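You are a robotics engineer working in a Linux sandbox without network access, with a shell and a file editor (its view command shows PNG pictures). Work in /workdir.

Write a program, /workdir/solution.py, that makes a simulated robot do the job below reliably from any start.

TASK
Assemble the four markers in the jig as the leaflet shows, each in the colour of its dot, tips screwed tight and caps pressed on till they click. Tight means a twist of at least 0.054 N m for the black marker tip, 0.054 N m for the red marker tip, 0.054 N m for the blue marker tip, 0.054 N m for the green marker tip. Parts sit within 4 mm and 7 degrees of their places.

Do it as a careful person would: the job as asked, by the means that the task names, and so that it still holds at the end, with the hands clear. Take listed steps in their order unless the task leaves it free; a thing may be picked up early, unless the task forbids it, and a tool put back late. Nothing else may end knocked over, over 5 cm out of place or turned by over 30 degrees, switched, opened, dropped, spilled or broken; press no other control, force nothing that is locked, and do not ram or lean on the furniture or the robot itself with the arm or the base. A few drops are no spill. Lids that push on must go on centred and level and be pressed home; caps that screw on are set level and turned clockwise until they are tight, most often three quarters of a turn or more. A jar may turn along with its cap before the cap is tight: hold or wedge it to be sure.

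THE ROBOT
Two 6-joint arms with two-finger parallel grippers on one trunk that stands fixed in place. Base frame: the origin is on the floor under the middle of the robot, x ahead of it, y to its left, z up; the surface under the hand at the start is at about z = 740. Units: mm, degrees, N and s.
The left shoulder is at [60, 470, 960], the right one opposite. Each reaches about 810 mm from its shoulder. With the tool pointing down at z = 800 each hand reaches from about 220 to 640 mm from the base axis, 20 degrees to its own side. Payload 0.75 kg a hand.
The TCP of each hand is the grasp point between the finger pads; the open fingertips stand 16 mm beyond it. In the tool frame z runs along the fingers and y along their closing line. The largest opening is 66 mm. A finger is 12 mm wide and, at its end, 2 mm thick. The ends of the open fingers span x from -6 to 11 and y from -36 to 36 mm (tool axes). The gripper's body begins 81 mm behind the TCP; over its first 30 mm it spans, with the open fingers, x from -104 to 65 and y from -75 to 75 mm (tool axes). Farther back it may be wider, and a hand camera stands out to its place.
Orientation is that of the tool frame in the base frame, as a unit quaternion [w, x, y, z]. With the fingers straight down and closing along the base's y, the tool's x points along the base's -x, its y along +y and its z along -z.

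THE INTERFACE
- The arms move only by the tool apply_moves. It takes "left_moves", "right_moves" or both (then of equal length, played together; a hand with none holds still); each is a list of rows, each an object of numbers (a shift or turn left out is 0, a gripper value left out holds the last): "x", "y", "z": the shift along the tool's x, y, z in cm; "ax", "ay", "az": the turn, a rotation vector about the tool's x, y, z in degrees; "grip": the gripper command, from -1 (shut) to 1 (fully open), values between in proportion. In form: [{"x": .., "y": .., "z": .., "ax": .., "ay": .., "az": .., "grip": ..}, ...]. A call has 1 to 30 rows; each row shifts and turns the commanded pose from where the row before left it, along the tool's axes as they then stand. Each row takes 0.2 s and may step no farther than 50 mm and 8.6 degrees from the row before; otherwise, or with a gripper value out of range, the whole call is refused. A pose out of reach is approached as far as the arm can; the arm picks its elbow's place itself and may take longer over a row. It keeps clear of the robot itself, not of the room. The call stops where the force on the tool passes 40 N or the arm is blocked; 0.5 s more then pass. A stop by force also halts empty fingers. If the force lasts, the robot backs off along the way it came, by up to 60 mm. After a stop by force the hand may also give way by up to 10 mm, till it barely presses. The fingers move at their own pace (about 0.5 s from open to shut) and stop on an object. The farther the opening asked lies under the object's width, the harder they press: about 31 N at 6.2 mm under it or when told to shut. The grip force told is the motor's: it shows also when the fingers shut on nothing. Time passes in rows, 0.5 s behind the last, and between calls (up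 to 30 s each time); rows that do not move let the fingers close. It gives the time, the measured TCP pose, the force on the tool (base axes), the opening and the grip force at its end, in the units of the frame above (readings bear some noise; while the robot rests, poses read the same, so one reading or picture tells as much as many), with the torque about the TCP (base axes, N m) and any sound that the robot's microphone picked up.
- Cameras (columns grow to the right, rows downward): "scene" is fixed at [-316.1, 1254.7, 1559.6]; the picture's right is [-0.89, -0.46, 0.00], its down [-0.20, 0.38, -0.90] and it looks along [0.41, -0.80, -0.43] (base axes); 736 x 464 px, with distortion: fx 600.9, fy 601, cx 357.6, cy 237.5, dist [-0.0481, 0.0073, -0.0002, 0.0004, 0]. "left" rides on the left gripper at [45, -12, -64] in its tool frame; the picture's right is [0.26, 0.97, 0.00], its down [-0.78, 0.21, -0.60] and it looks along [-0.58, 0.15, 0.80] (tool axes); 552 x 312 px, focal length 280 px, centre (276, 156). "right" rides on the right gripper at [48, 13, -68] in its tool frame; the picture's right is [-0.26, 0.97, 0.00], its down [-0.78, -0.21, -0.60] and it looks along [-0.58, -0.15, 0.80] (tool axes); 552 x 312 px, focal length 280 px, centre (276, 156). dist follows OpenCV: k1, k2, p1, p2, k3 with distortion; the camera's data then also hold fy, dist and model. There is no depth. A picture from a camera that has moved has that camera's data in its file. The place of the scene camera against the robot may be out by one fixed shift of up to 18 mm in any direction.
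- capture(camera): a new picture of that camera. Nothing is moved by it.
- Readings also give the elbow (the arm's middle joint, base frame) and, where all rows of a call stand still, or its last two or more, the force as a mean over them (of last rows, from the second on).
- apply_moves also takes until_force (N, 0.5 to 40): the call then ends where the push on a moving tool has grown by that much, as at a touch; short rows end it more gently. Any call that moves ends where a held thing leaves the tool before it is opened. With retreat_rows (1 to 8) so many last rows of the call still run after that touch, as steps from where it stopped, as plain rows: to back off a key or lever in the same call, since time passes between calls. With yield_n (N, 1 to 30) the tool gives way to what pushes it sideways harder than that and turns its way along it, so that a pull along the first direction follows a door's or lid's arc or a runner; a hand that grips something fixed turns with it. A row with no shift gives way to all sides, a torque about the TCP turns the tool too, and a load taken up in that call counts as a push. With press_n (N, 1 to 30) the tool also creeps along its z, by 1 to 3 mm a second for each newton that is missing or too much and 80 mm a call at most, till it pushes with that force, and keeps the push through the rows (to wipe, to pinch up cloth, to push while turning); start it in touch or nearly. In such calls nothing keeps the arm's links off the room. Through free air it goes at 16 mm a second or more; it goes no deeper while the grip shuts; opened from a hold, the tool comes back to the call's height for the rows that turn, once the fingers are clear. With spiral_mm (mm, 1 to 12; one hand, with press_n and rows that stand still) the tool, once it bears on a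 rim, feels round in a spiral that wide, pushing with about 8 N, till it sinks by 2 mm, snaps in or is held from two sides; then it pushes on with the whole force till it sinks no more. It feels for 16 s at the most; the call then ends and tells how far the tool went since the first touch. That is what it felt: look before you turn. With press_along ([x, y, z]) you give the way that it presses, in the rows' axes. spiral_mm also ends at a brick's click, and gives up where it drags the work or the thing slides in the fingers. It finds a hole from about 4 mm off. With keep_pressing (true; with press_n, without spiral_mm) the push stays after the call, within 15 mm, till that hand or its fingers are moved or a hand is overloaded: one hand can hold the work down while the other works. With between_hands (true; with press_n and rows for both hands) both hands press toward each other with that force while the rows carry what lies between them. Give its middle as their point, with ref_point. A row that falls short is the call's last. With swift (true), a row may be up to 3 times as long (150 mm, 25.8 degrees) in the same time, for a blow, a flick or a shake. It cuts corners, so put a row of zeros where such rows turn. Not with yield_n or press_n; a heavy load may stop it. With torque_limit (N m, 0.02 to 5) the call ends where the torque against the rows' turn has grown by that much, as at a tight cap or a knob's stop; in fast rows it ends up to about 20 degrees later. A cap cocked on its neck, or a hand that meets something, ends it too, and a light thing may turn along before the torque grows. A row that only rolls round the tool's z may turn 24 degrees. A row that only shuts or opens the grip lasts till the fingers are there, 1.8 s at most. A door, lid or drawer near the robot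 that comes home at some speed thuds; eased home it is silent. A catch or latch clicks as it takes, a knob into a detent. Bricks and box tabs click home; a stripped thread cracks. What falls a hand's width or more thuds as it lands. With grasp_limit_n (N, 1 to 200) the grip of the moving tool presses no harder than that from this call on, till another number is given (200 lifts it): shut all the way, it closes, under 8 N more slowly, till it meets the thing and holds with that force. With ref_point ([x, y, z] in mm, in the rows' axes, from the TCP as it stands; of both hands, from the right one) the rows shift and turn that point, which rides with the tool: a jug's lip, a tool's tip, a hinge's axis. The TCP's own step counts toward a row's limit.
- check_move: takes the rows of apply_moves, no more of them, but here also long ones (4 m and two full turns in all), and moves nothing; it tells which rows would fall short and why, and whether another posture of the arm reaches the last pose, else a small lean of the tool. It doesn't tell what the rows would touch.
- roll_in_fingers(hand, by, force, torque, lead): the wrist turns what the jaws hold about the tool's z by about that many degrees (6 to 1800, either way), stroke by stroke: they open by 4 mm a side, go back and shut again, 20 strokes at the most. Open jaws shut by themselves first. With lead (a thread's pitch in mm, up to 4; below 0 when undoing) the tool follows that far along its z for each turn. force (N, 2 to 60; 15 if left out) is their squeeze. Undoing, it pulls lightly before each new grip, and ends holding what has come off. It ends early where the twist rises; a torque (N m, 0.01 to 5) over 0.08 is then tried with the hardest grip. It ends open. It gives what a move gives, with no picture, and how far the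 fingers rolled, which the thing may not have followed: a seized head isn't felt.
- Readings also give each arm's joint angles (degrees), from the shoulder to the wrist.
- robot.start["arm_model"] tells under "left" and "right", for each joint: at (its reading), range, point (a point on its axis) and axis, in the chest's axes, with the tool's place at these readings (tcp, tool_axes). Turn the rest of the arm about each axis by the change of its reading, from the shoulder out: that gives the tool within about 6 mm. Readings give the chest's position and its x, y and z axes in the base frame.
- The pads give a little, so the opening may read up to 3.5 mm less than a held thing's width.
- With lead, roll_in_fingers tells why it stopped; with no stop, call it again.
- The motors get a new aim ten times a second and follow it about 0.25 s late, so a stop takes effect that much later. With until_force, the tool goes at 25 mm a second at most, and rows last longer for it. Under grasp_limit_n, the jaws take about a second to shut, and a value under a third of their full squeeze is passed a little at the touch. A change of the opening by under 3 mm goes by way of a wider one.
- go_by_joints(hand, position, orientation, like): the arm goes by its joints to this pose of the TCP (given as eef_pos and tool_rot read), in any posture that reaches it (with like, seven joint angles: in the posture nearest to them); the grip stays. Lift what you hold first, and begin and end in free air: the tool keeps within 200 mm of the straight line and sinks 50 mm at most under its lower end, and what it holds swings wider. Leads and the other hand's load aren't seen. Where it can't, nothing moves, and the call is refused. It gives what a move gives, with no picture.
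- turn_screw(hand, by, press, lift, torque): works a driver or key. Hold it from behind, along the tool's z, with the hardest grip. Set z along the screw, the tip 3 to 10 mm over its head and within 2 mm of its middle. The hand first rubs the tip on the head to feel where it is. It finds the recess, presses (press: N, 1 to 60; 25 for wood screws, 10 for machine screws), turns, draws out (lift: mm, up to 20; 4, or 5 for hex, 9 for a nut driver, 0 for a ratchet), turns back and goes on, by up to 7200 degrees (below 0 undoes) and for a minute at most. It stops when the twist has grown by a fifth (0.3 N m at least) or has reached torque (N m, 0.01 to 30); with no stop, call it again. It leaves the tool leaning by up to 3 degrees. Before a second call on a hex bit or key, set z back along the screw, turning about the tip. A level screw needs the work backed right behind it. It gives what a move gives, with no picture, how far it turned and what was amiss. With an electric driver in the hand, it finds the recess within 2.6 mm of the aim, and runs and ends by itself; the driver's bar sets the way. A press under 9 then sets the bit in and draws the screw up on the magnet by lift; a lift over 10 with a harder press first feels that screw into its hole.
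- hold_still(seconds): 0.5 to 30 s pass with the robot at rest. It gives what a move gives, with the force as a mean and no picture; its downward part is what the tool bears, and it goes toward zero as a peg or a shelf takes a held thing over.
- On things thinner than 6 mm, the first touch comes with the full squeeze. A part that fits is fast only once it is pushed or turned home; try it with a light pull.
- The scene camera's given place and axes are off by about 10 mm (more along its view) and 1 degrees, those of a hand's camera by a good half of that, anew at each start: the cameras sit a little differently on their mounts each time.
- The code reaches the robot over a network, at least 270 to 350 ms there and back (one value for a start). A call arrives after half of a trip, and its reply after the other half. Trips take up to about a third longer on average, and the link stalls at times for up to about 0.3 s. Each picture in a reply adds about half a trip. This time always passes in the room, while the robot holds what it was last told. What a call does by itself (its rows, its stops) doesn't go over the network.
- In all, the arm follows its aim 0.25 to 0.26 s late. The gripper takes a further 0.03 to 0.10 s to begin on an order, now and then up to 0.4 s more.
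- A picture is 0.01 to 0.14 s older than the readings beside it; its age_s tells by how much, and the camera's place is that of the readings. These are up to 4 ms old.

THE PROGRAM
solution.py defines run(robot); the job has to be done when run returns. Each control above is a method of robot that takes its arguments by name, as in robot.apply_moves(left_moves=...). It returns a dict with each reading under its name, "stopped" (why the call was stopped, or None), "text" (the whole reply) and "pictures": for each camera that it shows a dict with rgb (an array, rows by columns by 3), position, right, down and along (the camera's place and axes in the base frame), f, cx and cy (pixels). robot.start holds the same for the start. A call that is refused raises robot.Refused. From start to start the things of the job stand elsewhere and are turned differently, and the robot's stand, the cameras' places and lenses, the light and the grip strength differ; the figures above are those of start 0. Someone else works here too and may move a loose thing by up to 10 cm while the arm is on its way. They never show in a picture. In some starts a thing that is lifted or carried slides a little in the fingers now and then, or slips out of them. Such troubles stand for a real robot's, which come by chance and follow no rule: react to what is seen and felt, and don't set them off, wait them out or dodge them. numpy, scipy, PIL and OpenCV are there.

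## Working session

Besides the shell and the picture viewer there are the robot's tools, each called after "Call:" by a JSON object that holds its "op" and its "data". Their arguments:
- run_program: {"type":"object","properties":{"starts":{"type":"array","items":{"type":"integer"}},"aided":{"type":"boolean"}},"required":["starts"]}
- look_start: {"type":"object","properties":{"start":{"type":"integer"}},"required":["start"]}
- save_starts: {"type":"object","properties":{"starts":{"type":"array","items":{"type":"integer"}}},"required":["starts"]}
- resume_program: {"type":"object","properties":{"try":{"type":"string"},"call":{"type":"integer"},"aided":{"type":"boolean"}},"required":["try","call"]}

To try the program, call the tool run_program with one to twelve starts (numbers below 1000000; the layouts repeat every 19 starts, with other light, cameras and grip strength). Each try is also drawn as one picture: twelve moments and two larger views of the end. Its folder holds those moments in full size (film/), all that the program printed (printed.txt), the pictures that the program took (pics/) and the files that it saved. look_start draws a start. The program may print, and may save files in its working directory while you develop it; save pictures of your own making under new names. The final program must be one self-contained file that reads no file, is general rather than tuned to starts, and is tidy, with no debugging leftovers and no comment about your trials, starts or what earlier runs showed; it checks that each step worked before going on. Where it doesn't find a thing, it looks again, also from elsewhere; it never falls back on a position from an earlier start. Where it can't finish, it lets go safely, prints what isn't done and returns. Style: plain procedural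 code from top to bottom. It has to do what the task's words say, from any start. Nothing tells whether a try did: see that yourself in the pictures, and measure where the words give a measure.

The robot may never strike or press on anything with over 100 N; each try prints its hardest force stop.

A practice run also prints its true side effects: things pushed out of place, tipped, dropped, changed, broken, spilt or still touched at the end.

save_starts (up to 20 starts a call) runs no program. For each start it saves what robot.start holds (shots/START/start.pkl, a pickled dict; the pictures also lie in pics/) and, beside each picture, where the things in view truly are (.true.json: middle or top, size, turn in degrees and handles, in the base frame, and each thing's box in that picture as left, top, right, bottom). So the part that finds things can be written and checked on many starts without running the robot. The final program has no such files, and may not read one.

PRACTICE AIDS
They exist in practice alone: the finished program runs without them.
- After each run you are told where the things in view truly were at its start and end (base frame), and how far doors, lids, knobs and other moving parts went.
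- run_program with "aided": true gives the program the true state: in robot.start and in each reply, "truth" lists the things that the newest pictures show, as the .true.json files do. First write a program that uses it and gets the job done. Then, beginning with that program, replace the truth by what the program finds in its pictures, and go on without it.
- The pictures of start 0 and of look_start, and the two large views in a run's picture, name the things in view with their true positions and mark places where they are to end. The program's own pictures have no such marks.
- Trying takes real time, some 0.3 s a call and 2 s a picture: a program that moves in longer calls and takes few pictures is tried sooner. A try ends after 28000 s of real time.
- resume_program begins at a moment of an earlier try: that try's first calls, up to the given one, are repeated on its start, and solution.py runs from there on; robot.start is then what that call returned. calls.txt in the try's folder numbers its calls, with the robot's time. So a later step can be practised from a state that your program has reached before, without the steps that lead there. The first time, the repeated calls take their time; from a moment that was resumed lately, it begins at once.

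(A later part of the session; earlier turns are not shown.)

```bash
cd /workdir; cat dev/g.py; cat dev/h.py; cat dev/t8.py; cat dev/t9.py; cat dev/fake.py; cat dev/fakeall.sh; cat dev/plot.py dev/mont.py
```

```text
exec(open('/workdir/dev/h.py').read())
import os,functools
@functools.cache
def raw(run): return pickle.load(open(f'/workdir/runs/{run}/log.pkl','rb'))
@functools.cache
def files(run):
    F=sorted([f for f in glob.glob(f'/workdir/runs/{run}/pics/*.png') if '/000_' not in f],key=lambda f:int(os.path.basename(f).split('_')[0]))
    return dict(zip([x[1] for x in raw(run) if x[0]=='capture'],F))
def pic(run,v): return cv2.imread(files(run)[v['n']])
def runs(*pre): return [os.path.basename(d) for p in pre for d in sorted(glob.glob(f'/workdir/runs/{p}*'))]
def load(run):
    L=raw(run);st=[x for x in L if x[0]=='state'][0][2]
    for h in ARMS: ARMS[h].clear();ARMS[h].update(st[0][h])
    THINGS.clear();THINGS.update(st[1]);NOW.update(st[2]);return L
def fill(run,v,remask=True):
    rgb=pic(run,v)[...,::-1].astype(np.float32)
    v=dict(v,rgb=cv2.GaussianBlur(rgb,(0,0),0.7),light=cv2.GaussianBlur(((rgb/255+0.055)/1.055)**2.4,(0,0),0.7));p,R=v['p'],v['R']
    place_camera(v);sort_colours(v)
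    if np.linalg.norm(p)<300: v['p'],v['R']=p,R
    return v
def crop(v,thing,others,text='',S=260,reach=2):
    P,G,o,w=measure_edges(v,thing,others,reach);uv=project(v,P);A=project(v,points_of(thing));c=(A.max(0)+A.min(0))/2;c=np.clip(c,0,[552,312]);k=S/np.clip((A.max(0)-A.min(0)).max()*1.25,90,400)
    M=np.array([[k,0,S/2-k*c[0]],[0,k,S/2-k*c[1]]]);im=cv2.warpAffine((255*(v['rgb'][...,::-1]/255)**.7).astype(np.uint8),M,(S,S),flags=cv2.INTER_CUBIC)
    for p,oo,ww in zip(uv@M[:,:2].T+M[:,2],o,w): cv2.circle(im,tuple((p*16).round().astype(int).tolist()),12,(0,255,255) if ww>0 and abs(oo)<1.2 else (255,0,255) if ww==0 else (255,255,0),-1,cv2.LINE_AA,4)
    cv2.putText(im,text,(2,12),0,.42,(0,0,0),3);cv2.putText(im,text,(2,12),0,.42,(255,255,255));return im
import sys,glob,pickle,time,types
sys.path.insert(0,'/workdir/dev')
for f in sorted(glob.glob('/workdir/src/[a-x]_*.py')): exec(compile(open(f).read(),f,'exec'))
from plot import panel,sheet
np.set_printoptions(suppress=True,linewidth=220,precision=2)
def load_survey(run):
    L=pickle.load(open(f'/workdir/runs/{run}/log.pkl','rb'));wake(types.SimpleNamespace(start=L[0][1]));V=[];T={}
    for t,r in L:
        if isinstance(r,dict):
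            if 'left_eef_pos' in r: NOW['reading']=r
            if t=='cap':
                for h,p in r['pictures'].items():
                    if h!='scene': V.append(make_view(h,p))
            for th in r.get('truth',[]):
                n=th['name'].split();T.setdefault((n[-1],n[0] if len(n)>2 else None),th)
    return V,T
def draw(view,uv,k=1,good=None):
    im=cv2.resize(view['rgb'][...,::-1].clip(0,255).astype(np.uint8),None,fx=k,fy=k,interpolation=cv2.INTER_CUBIC)
    for i,p in enumerate(uv):
        if abs(p).max()<3000: cv2.circle(im,tuple(np.round(((p+.5)*k-.5)*16).astype(int).tolist()),12,(0,255,255) if good is None or good[i] else (255,0,255),-1,cv2.LINE_AA,4)
    for c in cv2.findContours((cv2.resize(view['free'],None,fx=k,fy=k)>.5).astype(np.uint8),cv2.RETR_LIST,cv2.CHAIN_APPROX_SIMPLE)[0]: cv2.polylines(im,[c],True,(255,255,0))
    return im
exec(open('/workdir/dev/g.py').read())
# the worst fits of a batch
import os
C=[]
for d in sorted(glob.glob(f'/workdir/runs/{sys.argv[1]}*')):
    run=os.path.basename(d);L=load(run)
    C+=[(x[7][1],run,x) for x in L if x[0]=='refine' and eval(sys.argv[2] if len(sys.argv)>2 else '1')]
C.sort(key=lambda c:c[0]);ims=[]
for q,run,x in [c for c in C[:80] if pic(c[1],c[2][2][-1]) is not None][:24]:
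    load(run);v=fill(run,x[2][-1]);ims.append(crop(v,x[7][0],x[4],f"{run[9:]}/{x[1]} {x[3]['kind']} {q:.2f}"))
sheet(ims,6)
exec(open('/workdir/dev/g.py').read())
S=[[[],[],[]] for j in range(6)]
for run in runs(*sys.argv[1:]):
    L=load(run);Fo=[x for x in L if x[0]=='follow' and x[6] and x[7]]
    for x in Fo:
        q0,b,f=x[3];P=x[4];d=np.diff([q0,*P],axis=0)[-1];e=x[5]-P[-1];k=0 if len(P)==1 else 1 if len(P)<7 else 2
        for j in range(6): S[j][k].append((np.clip(d[j],-1,1),np.clip(e[j],-1,1)))
    print(run,[ [x[3][2] for x in Fo if x[2]==h][-1] for h in ARMS])
sheet([panel([tuple(np.array(s).T) for s in S[j][::-1]],f'j{j} err vs last step; sd '+' '.join(f'{np.array(s)[:,1].std():.2f}' for s in S[j]),500,300) for j in range(6)],3)
# a kinematic stand-in for the robot, with the true layout in place of vision: finds crashes, reach and clearance faults
import sys,glob,pickle,types,time,traceback
for f in sorted(glob.glob('/workdir/src/[a-x]_*.py')): exec(compile(open(f).read(),f,'exec'))
np.set_printoptions(suppress=True,linewidth=220,precision=1)
TRUTH=pickle.load(open('/workdir/dev/truth.pkl','rb'))
try: LEAF=pickle.load(open('/workdir/dev/leaf.pkl','rb'))
except Exception: LEAF={}
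F={}
def apply_moves(**kw):
    (k,rows),=kw.items();h=k[:-6];r=dict(F['r']);p,R=F[h];assert 0<len(rows)<=30
    for row in rows:
        d=np.array([row.get(a,0) for a in 'xyz'])*10;s=np.array([row.get(a,0) for a in ('ax','ay','az')],float)
        assert np.linalg.norm(d)<=50 and (np.linalg.norm(s)<=8.6 or (not d.any() and not s[:2].any() and abs(s[2])<=24)),row
        q0=inverse(h,p,R);p=p+R@d;R=R@turn(*s);q=inverse(h,p,R);F['t']+=.2
        if abs(q-q0).max()>30 or q[2]<8 or q[4]<6: F['warn'].append(f'joints {F["now"]} {q0} {q}')
        if 'grip' in row: r[h+'_grip_width']=max(33*(row['grip']+1),2*RADIUS[F['now'][0]]-1.2)
        if 'racks' in NOW:
            if F.get('key')!=(key:=str([(t.get('lost'),t.get('fitted')) for t in THINGS.values()])+str(F['now'])): F['key']=key;F['room']=obstacles(THINGS[F['now']],*marker(F['now'][1]))
            c=clearance(F['room'],*forward(h,q-aim_for(h,q,0,0)+q),r[h+'_grip_width'])
            if c<F['c'][0]: F['c']=(round(c,1),F['now'])
    F[h]=(p,R);F['t']+=.9;F['n']+=1;q=q1=inverse(h,p,R)
    for _ in range(4): q1=q+1.4*np.sin(np.radians(q1[1]))*np.eye(6)[1]
    p,R=forward(h,q1);x=Rotation.from_matrix(R).as_quat();r[h+'_eef_pos']=p.round(1);r[h+'_tool_rot']=x[[3,0,1,2]].round(3);r[h+'_moment']=[0,0,.11];r['heard']='snap';F['r']=r
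    return r
def look(hand):
    F['pics']+=1
    v=ARMS[hand]['view']=dict(hand=hand,q=joints(hand),opening=opening(hand),f=280,centre=np.array([276,156.]),rgb=np.zeros((312,552,3)));return v
sight=lambda *a,**k:True
sight_held=lambda *a,**k:True
def survey():
    for h in ARMS:
        for pose in SURVEY_POSES: look_from(h,*pose)
    T=TRUTH[F['s']];rk=[np.zeros((0,3))]
    for n,t in T.items():
        w=n.split()
        if w[-1]=='jig': THINGS['jig',None]=new_thing('jig',None,[*t['centre'][:2],TABLE],turn(0,0,t['yaw']))
        elif w[-1] in PARTS: THINGS[w[-1],w[0]]=dict(new_thing(w[-1],w[0],[*t['centre'][:2],resting_height(w[-1])]),lost=False)
    for k in PARTS:
        for i,c in enumerate(COLOURS): THINGS.setdefault((k,c),dict(new_thing(k,c,[300+60*i,650*(1 if k in PARTS[:2] else -1),TABLE]),lost=False))
    lf,rk,bare=LEAF.get(F['s'],(np.array([[900.,0,740]]),np.zeros((0,3)),table_grid(15,TABLE,(290,600),(-130,131))))
    NOW.update(leaflet=lf,racks=rk,bare=bare)
_pc=plan_move;_ps=plan_strokes;STIFFNESS=STIFFNESS*1000
def plan_move(part,*a):
    F['now']=(part['kind'],part['colour']);r=_pc(part,*a);F['o'].append(f"{'' if r[3] is None else '*'}{r[0][0]}{angle_between(-r[2][:,2],UP):.0f}" if r[0] else 'X');return r
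def plan_strokes(t):
    r=_ps(t);F['o'].append(f"[{r[1][0]}{r[2]}:{r[3][0]-r[3][-1]:.0f}]");return r
if __name__=='__main__':
  for s in map(int,sys.argv[1:]):
    st=pickle.load(open(f'/workdir/shots/{s}/start.pkl','rb'));F.update(r=st,s=s,t=0,n=0,pics=0,o=[],warn=[],now=('barrel','black'),c=(99,),key=None);NOW.clear();NOW['reading']=st
    for h in ARMS: F[h]=read_pose(h)
    t=time.time()
    try: run(types.SimpleNamespace(start=st,apply_moves=apply_moves,Refused=KeyboardInterrupt))
    except Exception: traceback.print_exc()
    print(s,f"cpu {time.time()-t:.0f} t {F['t']:.0f} calls {F['n']} pics {F['pics']}",F['c'],*F['o'],len(F['warn']),F['warn'][:1],flush=True)
export OMP_NUM_THREADS=1 OPENBLAS_NUM_THREADS=1; (python3 dev/fake.py 0 1 2 3 4 5 6 7 8 9 > /tmp/a.txt 2>&1 & python3 dev/fake.py 10 11 12 13 14 15 16 17 18 > /tmp/b.txt 2>&1; wait); cat /tmp/a.txt /tmp/b.txt | sed 's/np.float64//' | grep -v '^  ' | cut -c1-330
import cv2,numpy as np
PAL=[(200,0,0),(0,0,220),(0,150,0),(200,0,200),(0,150,200),(90,90,90),(150,150,0)]
def panel(series,title,W=430,H=320,line=False):
    im=np.full((H,W,3),255,np.uint8);A=np.vstack([np.c_[x,y] for x,y in series if len(x)]);lo=A.min(0);hi=A.max(0);sp=np.maximum(hi-lo,1e-9);lo=lo-.05*sp;hi=hi+.05*sp
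    f=lambda x,y:(int(45+(x-lo[0])/(hi[0]-lo[0])*(W-50)),int(H-20-(y-lo[1])/(hi[1]-lo[1])*(H-40)))
    for k in (0,1):
        st=10**np.floor(np.log10(sp[k]/4));st*=[m for m in (1,2,5,10) if sp[k]/(st*m)<9][0]
        for v in np.arange(np.ceil(lo[k]/st),hi[k]/st)*st:
            a,b=(f(v,lo[1]),f(v,hi[1])) if k==0 else (f(lo[0],v),f(hi[0],v))
            cv2.line(im,a,b,(225,225,225));cv2.putText(im,f'{v:g}',(a[0]-10,H-5) if k==0 else (2,a[1]+4),0,.36,(0,0,0))
    for i,(x,y) in enumerate(series):
        P=[f(*p) for p in zip(x,y)]
        for p in P: cv2.circle(im,p,2,PAL[i%7],-1)
        if line and P: cv2.polylines(im,[np.array(P)],False,PAL[i%7])
    cv2.putText(im,title,(50,13),0,.45,(0,0,0));return im
def sheet(ims,cols,f='/workdir/dev/m.png'):
    ims=list(ims)
    while len(ims)%cols: ims.append(np.zeros_like(ims[0]))
    cv2.imwrite(f,np.vstack([np.hstack(ims[i:i+cols]) for i in range(0,len(ims),cols)]))
import sys,cv2,numpy as np
# mont.py cols scale files...
cols=int(sys.argv[1]);sc=float(sys.argv[2]);fs=sys.argv[3:]
ims=[]
for f in fs:
    im=cv2.imread(f)
    if im.shape[1]!=552: im=cv2.resize(im,(552,312),interpolation=cv2.INTER_AREA)
    im=cv2.resize(im,None,fx=sc,fy=sc,interpolation=cv2.INTER_CUBIC if sc>1 else cv2.INTER_AREA)
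    cv2.putText(im,f.split('/')[-1][:-4],(3,14),0,0.5,(0,255,255),1)
    ims.append(im)
while len(ims)%cols: ims.append(np.zeros_like(ims[0]))
cv2.imwrite('/workdir/dev/m.png',np.vstack([np.hstack(ims[i:i+cols]) for i in range(0,len(ims),cols)]))
```

```bash
cd /workdir; ls runs/019_start28 | head; ls runs/019_start28/pics | head -5; ls runs/019_start28/pics | wc -l; cat runs/019_start28/out.txt | head -150
```

```text
calls.txt
film
film.png
log.pkl
out.txt
pics
printed.txt
solution.py
000_left.json
000_left.png
000_right.json
000_right.png
000_scene.json
282
  36   73.5 FIT black-barrel
  36   73.5  plan_move black-barrel -> (left <h-45 t0> <h-30 t0> None)
  40   92.3   sight black-barrel True q0.62 [394.9 84.4 740.2] d [0.2 -0.0 0.2] T [396, 88] z740 y-44 t0 
  42   97.0   settle 2 [-0.4 -0.0 0.5]
  43   97.0   sight black-barrel True q0.65 [395.0 84.8 740.2] d [0.1 0.4 -0.0] T [396, 88] z740 y-44 t0 
  43   97.0   settle 0 [-0.5 -0.4 0.5]
  45  101.1  pick left black-barrel <h-45 t0> -> True
  45  101.1  insert left black-barrel <h-30 t0>
  47  105.1   held black-barrel False q0.26 [2.3 0.0 75.7] d [0.0 0.0 0.0] dpitch 0.0 mid [509.2 196.0 843.0] T [510, 199] z804 y-29 t0
  47  105.1   sight None-jig True q0.67 [498.5 56.5 740.9] d [-0.0 0.1 0.9] T [500, 60] z740 y-90 t0 
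  51  112.4   settle 3 [0.4 -0.1 -0.4]
  53  115.1   touch [0.4 -0.7 1.3] F [-6.9 4.7 -2.8]
  54  117.5   touch [0.1 -0.8 0.1] F [-5.4 4.3 -1.6]
  57  122.2   sight black-barrel True q0.61 [498.4 168.7 756.9] d [-0.3 -0.3 0.0] T [500, 172] z756 y-29 t0 
  57  122.2 FIT red-barrel
  57  122.2  plan_move red-barrel -> (left <h-15 t15> <h-45 t15> None)
  60  126.8   sight red-barrel True q0.78 [668.8 264.1 740.2] d [-0.4 -0.4 0.2] T [670, 268] z740 y75 t0 
  65  135.9   settle 5 [0.4 -0.4 -0.1]
  66  135.9   sight red-barrel True q0.63 [669.1 264.2 740.3] d [0.3 0.1 0.1] T [670, 268] z740 y75 t0 
  66  135.9   settle 0 [0.2 -0.5 -0.2]
  68  140.4  pick left red-barrel <h-15 t15> -> True
  68  140.4  insert left red-barrel <h-45 t15>
  70  145.0   held red-barrel False q0.24 [17.8 0.0 72.8] d [0.0 0.0 0.0] dpitch 0.0 mid [469.4 77.6 843.9] T [470, 81] z804 y45 t1
  70  145.0   sight None-jig True q0.69 [498.2 56.7 740.8] d [-0.3 0.2 -0.1] T [500, 60] z740 y-90 t0 
  77  157.6   settle 6 [0.5 0.1 0.0]
  79  160.2   touch [2.1 -1.3 4.8] F [4.3 -2.8 3.5]
  82  165.3   held red-barrel False q0.24 [17.8 0.0 72.8] d [0.0 0.0 0.0] dpitch 0.0 mid [469.4 73.7 843.4] T [470, 77] z804 y45 t1
  82  165.3   sight None-jig True q0.70 [498.1 56.9 740.7] d [-0.1 0.2 -0.1] T [500, 60] z740 y-90 t0 
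  86  172.9   settle 3 [0.0 0.4 -0.4]
  88  175.6   touch [0.6 -0.4 0.5] F [6.0 -2.9 -0.8]
  89  178.0   touch [0.3 -0.3 1.3] F [0.7 -0.8 -0.9]
  92  181.9   sight red-barrel True q0.71 [497.8 94.6 756.9] d [-0.4 0.1 0.1] T [500, 98] z756 y45 t0 
  92  181.9 FIT blue-barrel
  92  181.9  plan_move blue-barrel -> (left <h-15 t15> <h-45 t15> None)
  95  186.8   sight blue-barrel True q0.71 [582.2 324.0 740.4] d [-0.3 -0.5 0.4] T [583, 328] z740 y55 t0 
  97  191.2   settle 2 [0.2 0.3 0.9]
  98  191.2   sight blue-barrel True q0.53 [582.4 324.2 740.2] d [0.1 0.3 -0.1] T [583, 328] z740 y55 t0 
  98  191.2   settle 0 [0.0 0.0 1.0]
 100  195.5  pick left blue-barrel <h-15 t15> -> True
 100  195.5  insert left blue-barrel <h-45 t15>
 102  200.6   held blue-barrel False q0.24 [18.7 -0.0 73.9] d [0.0 0.0 0.0] dpitch 0.0 mid [470.8 -0.4 845.3] T [473, 2] z806 y25 t1
 102  200.6   sight None-jig True q0.75 [498.2 56.7 740.6] d [0.1 -0.2 -0.1] T [500, 60] z740 y-90 t0 
 110  214.8   settle 7 [-0.5 0.3 -0.2]
 112  217.4   touch [1.1 -1.0 7.1] F [-8.8 8.8 -2.6]
 115  222.6   held blue-barrel False q0.24 [18.7 -0.0 73.9] d [0.0 0.0 0.0] dpitch 0.0 mid [467.9 0.4 844.2] T [470, 3] z805 y25 t1
 115  222.6   sight None-jig True q0.72 [498.0 56.8 740.6] d [-0.2 0.1 -0.0] T [500, 60] z740 y-90 t0 
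 119  230.2   settle 3 [0.1 0.2 -1.7]
 121  232.9   touch [0.4 0.2 3.3] F [-10.0 9.5 -1.6]
 122  235.6   touch [0.3 0.3 3.6] F [-8.7 8.6 -1.8]
 125  239.7   sight blue-barrel True q0.74 [497.8 19.5 756.8] d [-0.0 0.2 0.1] T [500, 23] z756 y27 t0 
 125  239.7 FIT green-barrel
 125  239.7  plan_move green-barrel -> (left <h-60 t30> <h-45 t30> None)
 128  247.2   sight green-barrel True q0.68 [429.2 557.6 740.5] d [0.6 0.1 0.5] T [429, 561] z740 y-13 t0 
 130  251.5   settle 2 [-0.7 -1.1 1.0]
 131  251.5   sight green-barrel True q0.54 [429.2 558.1 741.3] d [-0.1 0.4 0.7] T [429, 561] z740 y-13 t0 
 132  253.6   settle 1 [-0.6 -0.8 -0.8]
 134  257.2  pick left green-barrel <h-60 t30> -> True
 134  257.2  insert left green-barrel <h-45 t30>
 137  265.2   held green-barrel True q0.48 [34.3 0.1 64.9] d [0.6 0.1 -0.6] dpitch 0.4 mid [452.5 -64.3 851.1] T [455, -62] z811 y2 t2
 137  265.2   sight None-jig True q0.72 [497.8 57.0 740.8] d [-0.2 0.2 0.2] T [500, 60] z740 y-90 t0 
 148  284.5   settle 10 [0.4 -1.7 2.5]
 150  287.4   touch [-0.2 0.7 -1.5] F [8.0 -9.0 0.1]
 151  289.6   touch [0.8 0.9 3.0] F [-7.3 8.2 -0.3]
 154  293.9   sight green-barrel True q0.89 [497.6 -54.6 756.8] d [0.4 0.9 0.0] T [500, -52] z756 y2 t0 
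 154  293.9 FIT black-core
 154  293.9  plan_move black-core -> (left <h-30 t0> <h-30 t0> None)
 157  300.2   sight black-core True q0.83 [497.3 369.2 746.0] d [0.5 -0.3 0.0] T [497, 373] z746 y-94 t0 
 158  302.9   settle 1 [-0.2 -1.1 0.7]
 159  302.9   sight black-core True q0.86 [497.1 369.3 746.3] d [-0.1 0.1 0.3] T [497, 373] z746 y-94 t0 
 160  305.0   settle 1 [-0.6 0.3 0.7]
 162  308.6  pick left black-core <h-30 t0> -> True
 162  308.6  insert left black-core <h-30 t0>
 164  312.8   held black-core True q0.89 [1.2 0.1 83.1] d [0.3 0.1 -0.5] dpitch -0.1 mid [500.1 140.0 902.0] T [501, 143] z858 y-93 t1
 164  312.8   sight black-barrel True q0.63 [498.2 168.7 757.0] d [-0.2 -0.0 0.1] T [500, 172] z756 y-29 t0 
 166  316.9   settle 1 [0.3 -0.0 1.0]
 168  320.0   touch [-0.6 1.3 -0.2] F [2.2 -1.5 0.2]
 169  324.2   touch [0.3 0.5 -2.3] F [0.4 -0.4 -1.7]
 172  327.8   sight black-core True q0.53 [498.7 169.9 761.0] d [0.5 1.2 -0.0] T [499, 172] z760 y-93 t0 
 172  327.8 FIT red-core
 172  327.8  plan_move red-core -> (left <h-30 t5> <h-45 t5> None)
 175  332.0   sight red-core True q0.85 [490.2 265.5 745.9] d [0.1 -0.2 -0.1] T [491, 269] z746 y-93 t0 
 176  334.7   settle 1 [0.8 0.1 1.6]
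 177  334.7   sight red-core True q0.88 [490.3 265.5 746.0] d [0.2 0.0 0.1] T [491, 269] z746 y-93 t0 
 177  334.7   settle 0 [0.7 0.1 1.5]
 179  338.9  pick left red-core <h-30 t5> -> True
 179  338.9  insert left red-core <h-45 t5>
 181  342.8   held red-core True q0.90 [9.2 -0.4 83.9] d [-0.7 -0.4 -0.4] dpitch 0.4 mid [480.0 74.1 911.8] T [482, 77] z868 y-108 t1
 181  342.8   sight red-barrel True q0.50 [498.0 94.5 757.0] d [0.1 -0.1 0.1] T [500, 98] z756 y45 t0 
 184  348.8   settle 2 [0.1 -0.0 0.9]
 186  351.4   touch [-0.4 0.4 -1.3] F [-9.1 7.2 -3.0]
 187  355.7   touch [-0.2 0.2 -4.4] F [5.1 -3.3 -0.6]
 190  359.9   sight red-core True q0.50 [497.5 94.9 761.0] d [-0.4 0.4 -0.0] T [499, 98] z760 y-108 t0 
 190  359.9 FIT blue-core
 190  359.9  plan_move blue-core -> (left <h-0 t20> <h-45 t20> None)
 193  365.6   sight blue-core True q0.86 [500.2 421.5 746.1] d [0.1 0.1 0.1] T [500, 425] z746 y-93 t0 
 194  368.3   settle 1 [-1.0 -0.7 -0.5]
 195  368.3   sight blue-core True q0.73 [499.8 421.9 746.4] d [-0.4 0.3 0.3] T [500, 425] z746 y-93 t0 
 196  370.4   settle 1 [0.5 -0.4 -0.3]
 198  374.0  pick left blue-core <h-0 t20> -> True
 198  374.0  insert left blue-core <h-45 t20>
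 200  379.3   held blue-core True q0.87 [25.9 0.2 78.6] d [-0.5 0.2 0.3] dpitch 0.1 mid [461.3 12.7 903.0] T [463, 16] z860 y-138 t1
 200  379.3   sight blue-barrel True q0.68 [497.6 19.8 756.9] d [-0.3 0.3 0.1] T [500, 23] z756 y27 t0 
 210  396.5   settle 9 [0.1 -0.9 1.6]
 212  399.4   touch [1.6 0.3 0.3] F [7.7 -8.4 2.0]
 213  404.0   touch [0.8 -0.7 0.9] F [1.0 -0.8 0.0]
 216  408.8   sight blue-core True q0.54 [498.2 18.8 760.9] d [0.6 -1.0 0.1] T [500, 22] z760 y-140 t0 
 216  408.8 FIT green-core
 216  408.8  plan_move green-core -> (left <h-15 t0> <h-60 t0> [305.0 20.0 740.0])
 219  414.6   sight green-core True q0.76 [493.3 317.7 746.0] d [-0.0 0.0 0.0] T [494, 321] z746 y-93 t0 
 220  417.5   settle 1 [-1.1 -0.5 0.7]
 221  417.5   sight green-core True q0.75 [493.4 317.8 746.3] d [0.1 0.1 0.2] T [494, 321] z746 y-93 t0 
 222  419.6   settle 1 [-1.1 -0.1 0.3]
 224  423.3  pick left green-core <h-15 t0> -> True
 224  423.3  set_down left green-core <h-60 t0> [305.0 20.0 740.0]
 226  428.8   held green-core True q0.87 [0.7 0.2 83.5] d [-0.0 0.2 -0.0] dpitch -0.1 mid [307.9 20.5 813.0] T [310, 23] z770 y-138 t1
 227  431.1   settle 1 [0.9 -0.5 -0.9]
 228  433.1   touch [1.5 -1.1 1.6] F [1.4 -3.8 0.0]
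 230  437.1  plan_move green-core -> (right <h60 t10> <h45 t10> None)
 234  448.9   sight green-core True q0.85 [306.8 18.0 740.1] d [-0.5 -0.5 0.1] T [309, 21] z740 y-138 t0 
 236  453.4   settle 2 [-0.8 0.3 0.9]
 237  453.4   sight green-core True q0.85 [306.9 18.1 740.2] d [0.1 0.1 0.1] T [309, 21] z740 y-138 t0 
 237  453.4   settle 0 [-0.8 0.1 0.8]
 239  457.6  pick right green-core <h60 t10> -> True
 239  457.6  insert right green-core <h45 t10>
 241  461.2   held green-core True q0.89 [13.1 -0.6 83.6] d [-1.0 -0.6 0.8] dpitch 0.7 mid [466.8 -30.7 900.0] T [467, -27] z858 y-154 t0
 241  461.2   sight green-barrel True q0.59 [498.3 -55.8 757.0] d [0.8 -1.2 0.2] T [500, -52] z756 y2 t0 
 243  465.9   settle 1 [-0.1 0.3 0.3]
 245  468.6   touch [-0.2 -0.1 -2.8] F [7.2 6.1 0.4]
 246  472.8   touch [-0.1 -0.0 -1.4] F [10.2 8.9 0.5]
 249  476.6   sight green-core True q0.62 [496.8 -56.7 761.0] d [-1.5 -0.9 -0.0] T [499, -53] z760 y-153 t0 
 249  476.6 FIT black-tip
 249  476.6  plan_move black-tip -> (right <h15 t0> <h60 t0> [305.0 20.0 740.0])
 252  483.3   sight black-tip True q0.81 [354.4 -394.9 740.2] d [-0.1 0.7 0.2] T [357, -392] z740 y31 t0 
 254  487.5   settle 2 [0.5 1.5 0.3]
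 255  487.5   sight black-tip True q0.68 [354.5 -394.9 739.9] d [0.1 0.0 -0.2] T [357, -392] z740 y31 t0 
 257  491.2   settle 2 [-0.3 0.9 1.1]
 259  494.9  pick right black-tip <h15 t0> -> True
 259  494.9  set_down right black-tip <h60 t0> [305.0 20.0 740.0]
 261  500.9   held black-tip True q0.78 [1.3 -0.1 24.8] d [-0.1 -0.1 -0.3] dpitch -0.1 mid [308.9 17.2 795.7] T [311, 20] z769 y75 t3
 263  504.9   settle 2 [1.6 -0.6 -0.6]
 264  506.9   touch [1.7 1.1 2.9] F [2.7 3.4 0.6]
 266  510.6  plan_move black-tip -> (left <h-60 t0> <h-30 t0> None)
 270  523.3   sight black-tip True q0.76 [307.3 20.5 740.3] d [0.4 -0.6 0.3] T [309, 24] z740 y76 t0 
 273  529.4   settle 3 [0.1 -0.7 1.2]
 274  529.4   sight black-tip True q0.61 [307.7 20.4 740.2] d [0.4 -0.2 -0.1] T [309, 24] z740 y76 t0 
 274  529.4   settle 0 [-0.3 -0.5 1.2]
 276  533.6  pick left black-tip <h-60 t0> -> True
 276  533.6  insert left black-tip <h-30 t0>
 278  537.9   held black-tip True q0.78 [2.8 -0.1 25.8] d [0.6 -0.1 0.3] dpitch -0.6 mid [505.6 167.7 919.5] T [506, 171] z894 y106 t0
 278  537.9   sight black-barrel True q0.53 [498.5 168.8 757.1] d [0.3 0.1 0.0] T [500, 172] z756 y-29 t0 
```

View /workdir/start0/pics/000_scene.png

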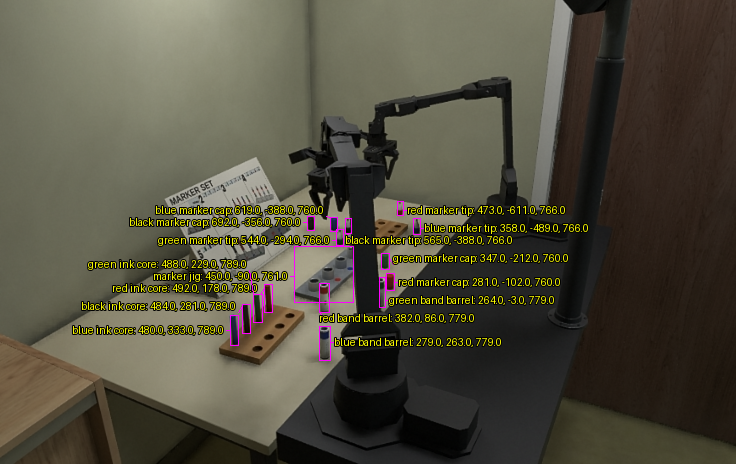

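```bash
cd /workdir; sed -n 150,215p runs/019_start28/out.txt | cut -c1-210; head -c 1500 runs/019_start28/calls.txt; cat runs/019_start28/printed.txt | head -30
```

```text
 278  537.9   sight black-barrel True q0.53 [498.5 168.8 757.1] d [0.3 0.1 0.0] T [500, 172] z756 y-29 t0 
 289  556.6   settle 10 [-2.4 1.4 -3.4]
 291  559.0   touch [-0.3 -0.3 1.4] F [-0.9 0.7 -2.0]
 292  560.9   touch [1.0 0.1 1.5] F [-5.8 4.0 -2.8]
 295  565.5   sight black-tip True q0.77 [499.7 169.2 839.3] d [1.2 0.4 0.2] T [501, 172] z838 y106 t0 rel 225 barrel y-29 z756
 295  565.5 SCREW black-tip
 295  565.5  plan_strokes black-tip -> (3.49 left 0 (121 -189))
 298  573.4   sight black-tip True q0.71 [499.0 168.8 839.4] d [-0.7 -0.4 0.1] T [501, 172] z838 y106 t0 rel 225 barrel y-29 z756
 299  576.4   settle 1 [0.5 1.2 1.2]
 300  576.4   sight black-tip True q0.69 [498.7 169.2 839.2] d [-0.3 0.4 -0.2] T [501, 172] z838 y106 t0 rel 225 barrel y-29 z756
 303  581.7   settle 3 [0.0 -0.2 -0.4]
 308  599.0   stroke 12 twist 0.0523 F [-2.8 2.1 5.7] off [-0.9 1.7 -2.3] dq [-0.0 -0.1 0.6 0.3 -0.3 -0.5] w 19.7 33.1
 310  604.8   sight black-tip True q0.69 [498.9 167.7 838.7] d [0.2 -1.5 -0.5] T [500, 172] z837 y156 t0 rel 167 barrel y-37 z756
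 311  606.9   settle 1 [0.2 -0.8 1.1]
 316  623.6   stroke 12 twist 0.0303 F [-0.7 -1.0 9.6] off [-0.2 2.1 -0.8] dq [0.1 -0.0 0.2 0.2 0.1 -0.4] w 19.7 32.8
 318  629.4   sight black-tip True q0.60 [498.8 167.8 838.7] d [-0.1 0.1 0.0] T [500, 172] z835 y-154 t0 rel 112 barrel y-42 z756
 318  629.4   settle 0 [-0.1 -0.5 -0.3]
 323  647.1   stroke 12 twist 0.0805 F [-1.1 1.4 8.3] off [-0.4 2.7 -1.9] dq [0.1 -0.1 0.6 0.3 -0.2 -0.8] w 19.9 32.9
 325  652.9   sight black-tip True q0.59 [498.7 167.6 838.2] d [-0.0 -0.2 -0.5] T [500, 172] z834 y-105 t0 rel 31 barrel y-74 z756
 325  652.9   settle 0 [0.6 -0.5 1.0]
 330  670.2   stroke 25 twist 0.27 F [6.4 -3.2 17.9] off [-3.1 3.3 -11.5] dq [0.1 0.7 1.0 0.1 -0.6 -0.8] w 19.6 32.6
 332  676.0   sight black-tip True q0.61 [498.9 168.0 837.7] d [0.2 0.4 -0.5] T [500, 172] z834 y-45 t0 rel 45 barrel y0 z756
 332  676.0   settle 0 [-0.3 -0.9 -0.5]
 337  693.3   stroke 25 twist 0.249 F [11.2 -7.4 18.8] off [-3.0 3.4 -11.0] dq [0.2 0.5 1.3 -0.1 -0.9 -0.9] w 19.6 33.2
 340  701.5   sight black-tip True q0.81 [498.4 168.5 837.7] d [-0.5 0.5 -0.0] T [500, 172] z834 y12 t0 rel 44 barrel y56 z756
 340  701.5 FIT red-tip
 340  701.5  plan_move red-tip -> (right <h15 t0> <h60 t0> [305.0 20.0 740.0])
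 344  713.9   sight red-tip True q0.74 [614.9 -314.3 740.2] d [-0.3 0.3 0.2] T [617, -310] z740 y-153 t0 
 348  721.7   settle 4 [-0.2 0.9 0.2]
 349  721.7   sight red-tip True q0.68 [614.5 -314.0 740.0] d [-0.4 0.2 -0.2] T [617, -310] z740 y-153 t0 
 349  721.7   settle 0 [0.2 0.7 0.3]
 351  725.8  pick right red-tip <h15 t0> -> True
 351  725.8  set_down right red-tip <h60 t0> [305.0 20.0 740.0]
 353  732.6   held red-tip True q0.81 [1.8 -0.0 24.6] d [-0.0 -0.0 -0.1] dpitch 0.1 mid [306.7 17.3 795.0] T [309, 20] z767 y-108 t1
 354  735.1   settle 1 [2.0 -2.1 -1.5]
 355  737.2   touch [1.4 -0.5 3.6] F [2.3 3.2 -0.6]
 357  741.0  plan_move red-tip -> (left <h-60 t5> <h-45 t5> None)
 361  754.3   sight red-tip True q0.73 [307.0 20.2 740.2] d [0.4 0.6 0.2] T [309, 23] z740 y-108 t0 
 364  760.4   settle 3 [0.7 -0.2 -0.4]
 365  760.4   sight red-tip True q0.63 [307.4 19.9 740.2] d [0.4 -0.3 0.0] T [309, 23] z740 y-108 t0 
 365  760.4   settle 0 [0.3 0.1 -0.4]
 367  764.7  pick left red-tip <h-60 t5> -> True
 367  764.7  insert left red-tip <h-45 t5>
 369  769.0   held red-tip True q0.73 [3.4 -0.2 24.4] d [0.9 -0.2 0.8] dpitch -0.7 mid [496.9 84.3 916.8] T [498, 88] z891 y-93 t1
 369  769.0   sight red-barrel True q0.48 [497.7 94.4 757.0] d [-0.3 -0.1 -0.0] T [499, 98] z756 y45 t0 
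 375  779.6   settle 5 [0.3 -0.4 0.3]
 377  782.3   touch [-0.0 1.2 -2.3] F [0.5 0.0 -1.2]
 378  783.9   touch [0.2 0.7 0.7] F [6.9 -5.0 1.6]
 381  787.9   sight red-tip True q0.72 [498.6 93.6 839.2] d [0.9 -0.8 0.2] T [500, 97] z838 y-92 t0 rel 140 barrel y48 z756
 381  787.9 SCREW red-tip
 381  787.9  plan_strokes red-tip -> (3.49 left 0 (114 -196))
 384  796.2   sight red-tip True q0.62 [497.6 93.6 839.2] d [-1.0 -0.0 0.1] T [500, 97] z838 y-92 t0 rel 140 barrel y48 z756
 386  800.5   settle 2 [0.3 0.5 -0.9]
 387  800.5   sight red-tip True q0.61 [497.4 93.7 839.2] d [-0.2 0.1 -0.0] T [500, 97] z838 y-92 t0 rel 140 barrel y48 z756
 387  800.5   settle 0 [0.6 0.4 -0.8]
 392  817.8   stroke 12 twist 0.0231 F [-7.7 6.7 5.9] off [0.4 1.8 -2.7] dq [0.0 0.1 0.4 0.3 -0.2 -0.3] w 20.1 32.8
 394  823.6   sight red-tip True q0.57 [497.7 93.3 839.2] d [0.3 -0.4 -0.1] T [500, 97] z837 y-41 t0 rel 82 barrel y41 z756
 398  830.6   settle 4 [0.2 -1.1 0.6]
 403  848.0   stroke 12 twist 0.018 F [11.4 -7.9 16.8] off [0.1 2.5 -1.6] dq [0.1 -0.5 1.3 0.2 -0.7 -0.3] w 19.9 33
 405  853.8   sight red-tip True q0.53 [497.9 92.6 839.0] d [0.2 -0.7 -0.2] T [500, 97] z835 y7 t0 rel 26 barrel y33 z756
 407  857.5   settle 2 [0.1 -0.1 0.3]
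 412  874.2   stroke 12 twist 0.0504 F [1.8 -0.9 12.3] off [0.3 1.9 -1.7] dq [0.1 -0.2 0.7 0.1 -0.4 -0.7] w 19.7 32.8
 414  880.0   sight red-tip True q0.51 [498.4 92.3 838.6] d [0.5 -0.3 -0.4] T [500, 97] z834 y58 t0 rel 312 barrel y10 z756
 414  880.0   settle 0 [-0.3 -0.6 0.4]
 419  897.2   stroke 25 twist 0.198 F [16.0 -11.8 21.9] off [-0.7 3.8 -12.4] dq [0.3 0.7 1.0 -0.1 -0.6 -0.8] w 19.6 33.3
 421  903.0   sight red-tip True q0.52 [498.3 92.8 838.2] d [-0.1 0.5 -0.4] T [500, 97] z834 y127 t0 rel 320 barrel y87 z756
1 0.9 s apply_moves
2 4.9 s apply_moves
3 7.9 s apply_moves
4 8.2 s capture
5 12.1 s apply_moves
6 12.4 s capture
7 17.0 s apply_moves
8 17.3 s capture
9 20.4 s apply_moves
10 20.7 s capture
11 25.7 s apply_moves
12 26.0 s capture
13 30.4 s apply_moves
14 30.7 s capture
15 33.9 s apply_moves
16 34.2 s capture
17 37.1 s apply_moves
18 37.4 s capture
19 38.9 s apply_moves
20 41.3 s apply_moves
21 44.3 s apply_moves
22 44.6 s capture
23 48.4 s apply_moves
24 48.7 s capture
25 53.3 s apply_moves
26 53.6 s capture
27 56.7 s apply_moves
28 57.0 s capture
29 62.0 s apply_moves
30 62.3 s capture
31 66.7 s apply_moves
32 67.0 s capture
33 70.2 s apply_moves
34 70.5 s capture
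35 73.5 s apply_moves
36 73.8 s capture
37 86.2 s apply_moves
38 87.5 s apply_moves
39 92.3 s apply_moves
40 92.6 s capture
41 95.4 s apply_moves
42 97.0 s apply_moves
43 97.3 s capture
44 98.7 s apply_moves
45 101.1 s apply_moves
46 105.1 s apply_moves
47 105.4 s capture
48 107.6 s apply_moves
49 109.2 s apply_moves
50 110.8 s apply_moves
51 112.4 s apply_moves
52 112.7 s capture
53 115.1 s apply_moves
54 117.5 s apply_moves
55 119.6 s apply_moves
56 122.2 s apply_moves
57 122.5 s capture
58 123.7 s apply_moves
59 126.8 s apply_moves
60 127.1 s capture
61 129.4 s apply_moves
62 131.1 s apply_moves
63 132.7 s apply_moves
64 134.3 s apply_moves
65 135.9 s apply_moves
66 136.3 s capture
67 137.7 s apply_moves
68 140.4 s apply_moves
69 145.0 s apply_moves
70 145.3 s capture
71 147.7 s apply_moves
72 149.3 s apply_mov^^^^^^^
  File "solution.py", line 1164, in g
    r = f(*a, **k)
  File "solution.py", line 1105, in fit
    find_again(part)
    ~~~~~~~~~~^^^^^^
  File "solution.py", line 1164, in g
    r = f(*a, **k)
  File "solution.py", line 945, in find_again
    raise RuntimeError("lost")
RuntimeError: lost
```

```bash
cd /workdir; tail -n 45 runs/019_start30/out.txt | cut -c1-210
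```

```text
 718 1383.9 !! None {'stops so far': '1, the hardest at 40 N'}
 719 1385.2 !! stopped in row 6 (right hand): the held thing left the tool; the commanded pose is now the measured one {'stops so far': '1, the hardest at 40 N', 'stopped in row 6 (right hand)': 'the held thing
 720 1387.1 !! None {'stops so far': '1, the hardest at 40 N'}
 720 1388.3   stroke 25 twist None F [-4.7 -3.7 -0.9] off [6.8 -7.1 -1.3] dq [-19.1 -0.7 1.6 85.4 -1.6 -138.2] w 19.4 27.2
 721 1388.3 !! None {'stops so far': '1, the hardest at 40 N'}
 722 1393.6 !! None {'stops so far': '1, the hardest at 40 N'}
 723 1396.2   sight red-tip True q0.80 [547.7 14.0 835.2] d [3.7 5.4 0.1] T [545, 11] z834 y-172 t0 rel 6 barrel y-166 z756
 723 1396.2 FIT blue-tip
 723 1396.2  plan_move blue-tip -> (right <h15 t15> <h45 t15> None)
 724 1396.2 !! None {'stops so far': '1, the hardest at 40 N'}
 725 1398.3 !! None {'stops so far': '1, the hardest at 40 N'}
 726 1403.6   sight blue-tip True q0.63 [602.4 -295.5 740.3] d [0.7 -0.1 0.3] T [596, -299] z740 y138 t0 
 727 1403.6 !! None {'stops so far': '1, the hardest at 40 N'}
 728 1406.3 !! None {'stops so far': '1, the hardest at 40 N'}
 729 1407.9 !! None {'stops so far': '1, the hardest at 40 N'}
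 729 1409.5   settle 3 [1.4 0.4 1.3]
 730 1409.5   sight blue-tip True q0.54 [602.3 -296.4 741.2] d [-0.1 -0.9 0.9] T [596, -300] z740 y138 t0 
 731 1409.5 !! None {'stops so far': '1, the hardest at 40 N'}
 731 1411.7   settle 1 [0.2 0.2 1.5]
 732 1411.7 !! None {'stops so far': '1, the hardest at 40 N'}
 733 1412.9 !! None {'stops so far': '1, the hardest at 40 N'}
 733 1415.3  pick right blue-tip <h15 t15> -> True
 733 1415.3  insert right blue-tip <h45 t15>
 734 1415.3 !! None {'stops so far': '1, the hardest at 40 N'}
 735 1419.9   held blue-tip True q0.70 [5.7 -0.4 24.0] d [0.1 -0.4 -1.0] dpitch -0.4 mid [557.8 -96.3 908.8] T [554, -102] z880 y167 t1
 735 1419.9   sight blue-barrel False q0.02 [537.8 -66.6 756.3] d [0.0 0.0 0.0] T [525, -61] z756 y-136 t0 
Traceback (most recent call last):
  File "solution.py", line 1209, in run
    _run(wrap_robot(robot))
    ~~~~^^^^^^^^^^^^^^^^^^^
  File "solution.py", line 1125, in run
    fit(THINGS[kind, colour])
    ~~~^^^^^^^^^^^^^^^^^^^^^^
  File "solution.py", line 1164, in g
    r = f(*a, **k)
  File "solution.py", line 1111, in fit
    insert(hand, part, put)
    ~~~~~~^^^^^^^^^^^^^^^^^
  File "solution.py", line 1164, in g
    r = f(*a, **k)
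  File "solution.py", line 1035, in insert
    raise RuntimeError("base lost")
RuntimeError: base lost

cpu 23
```

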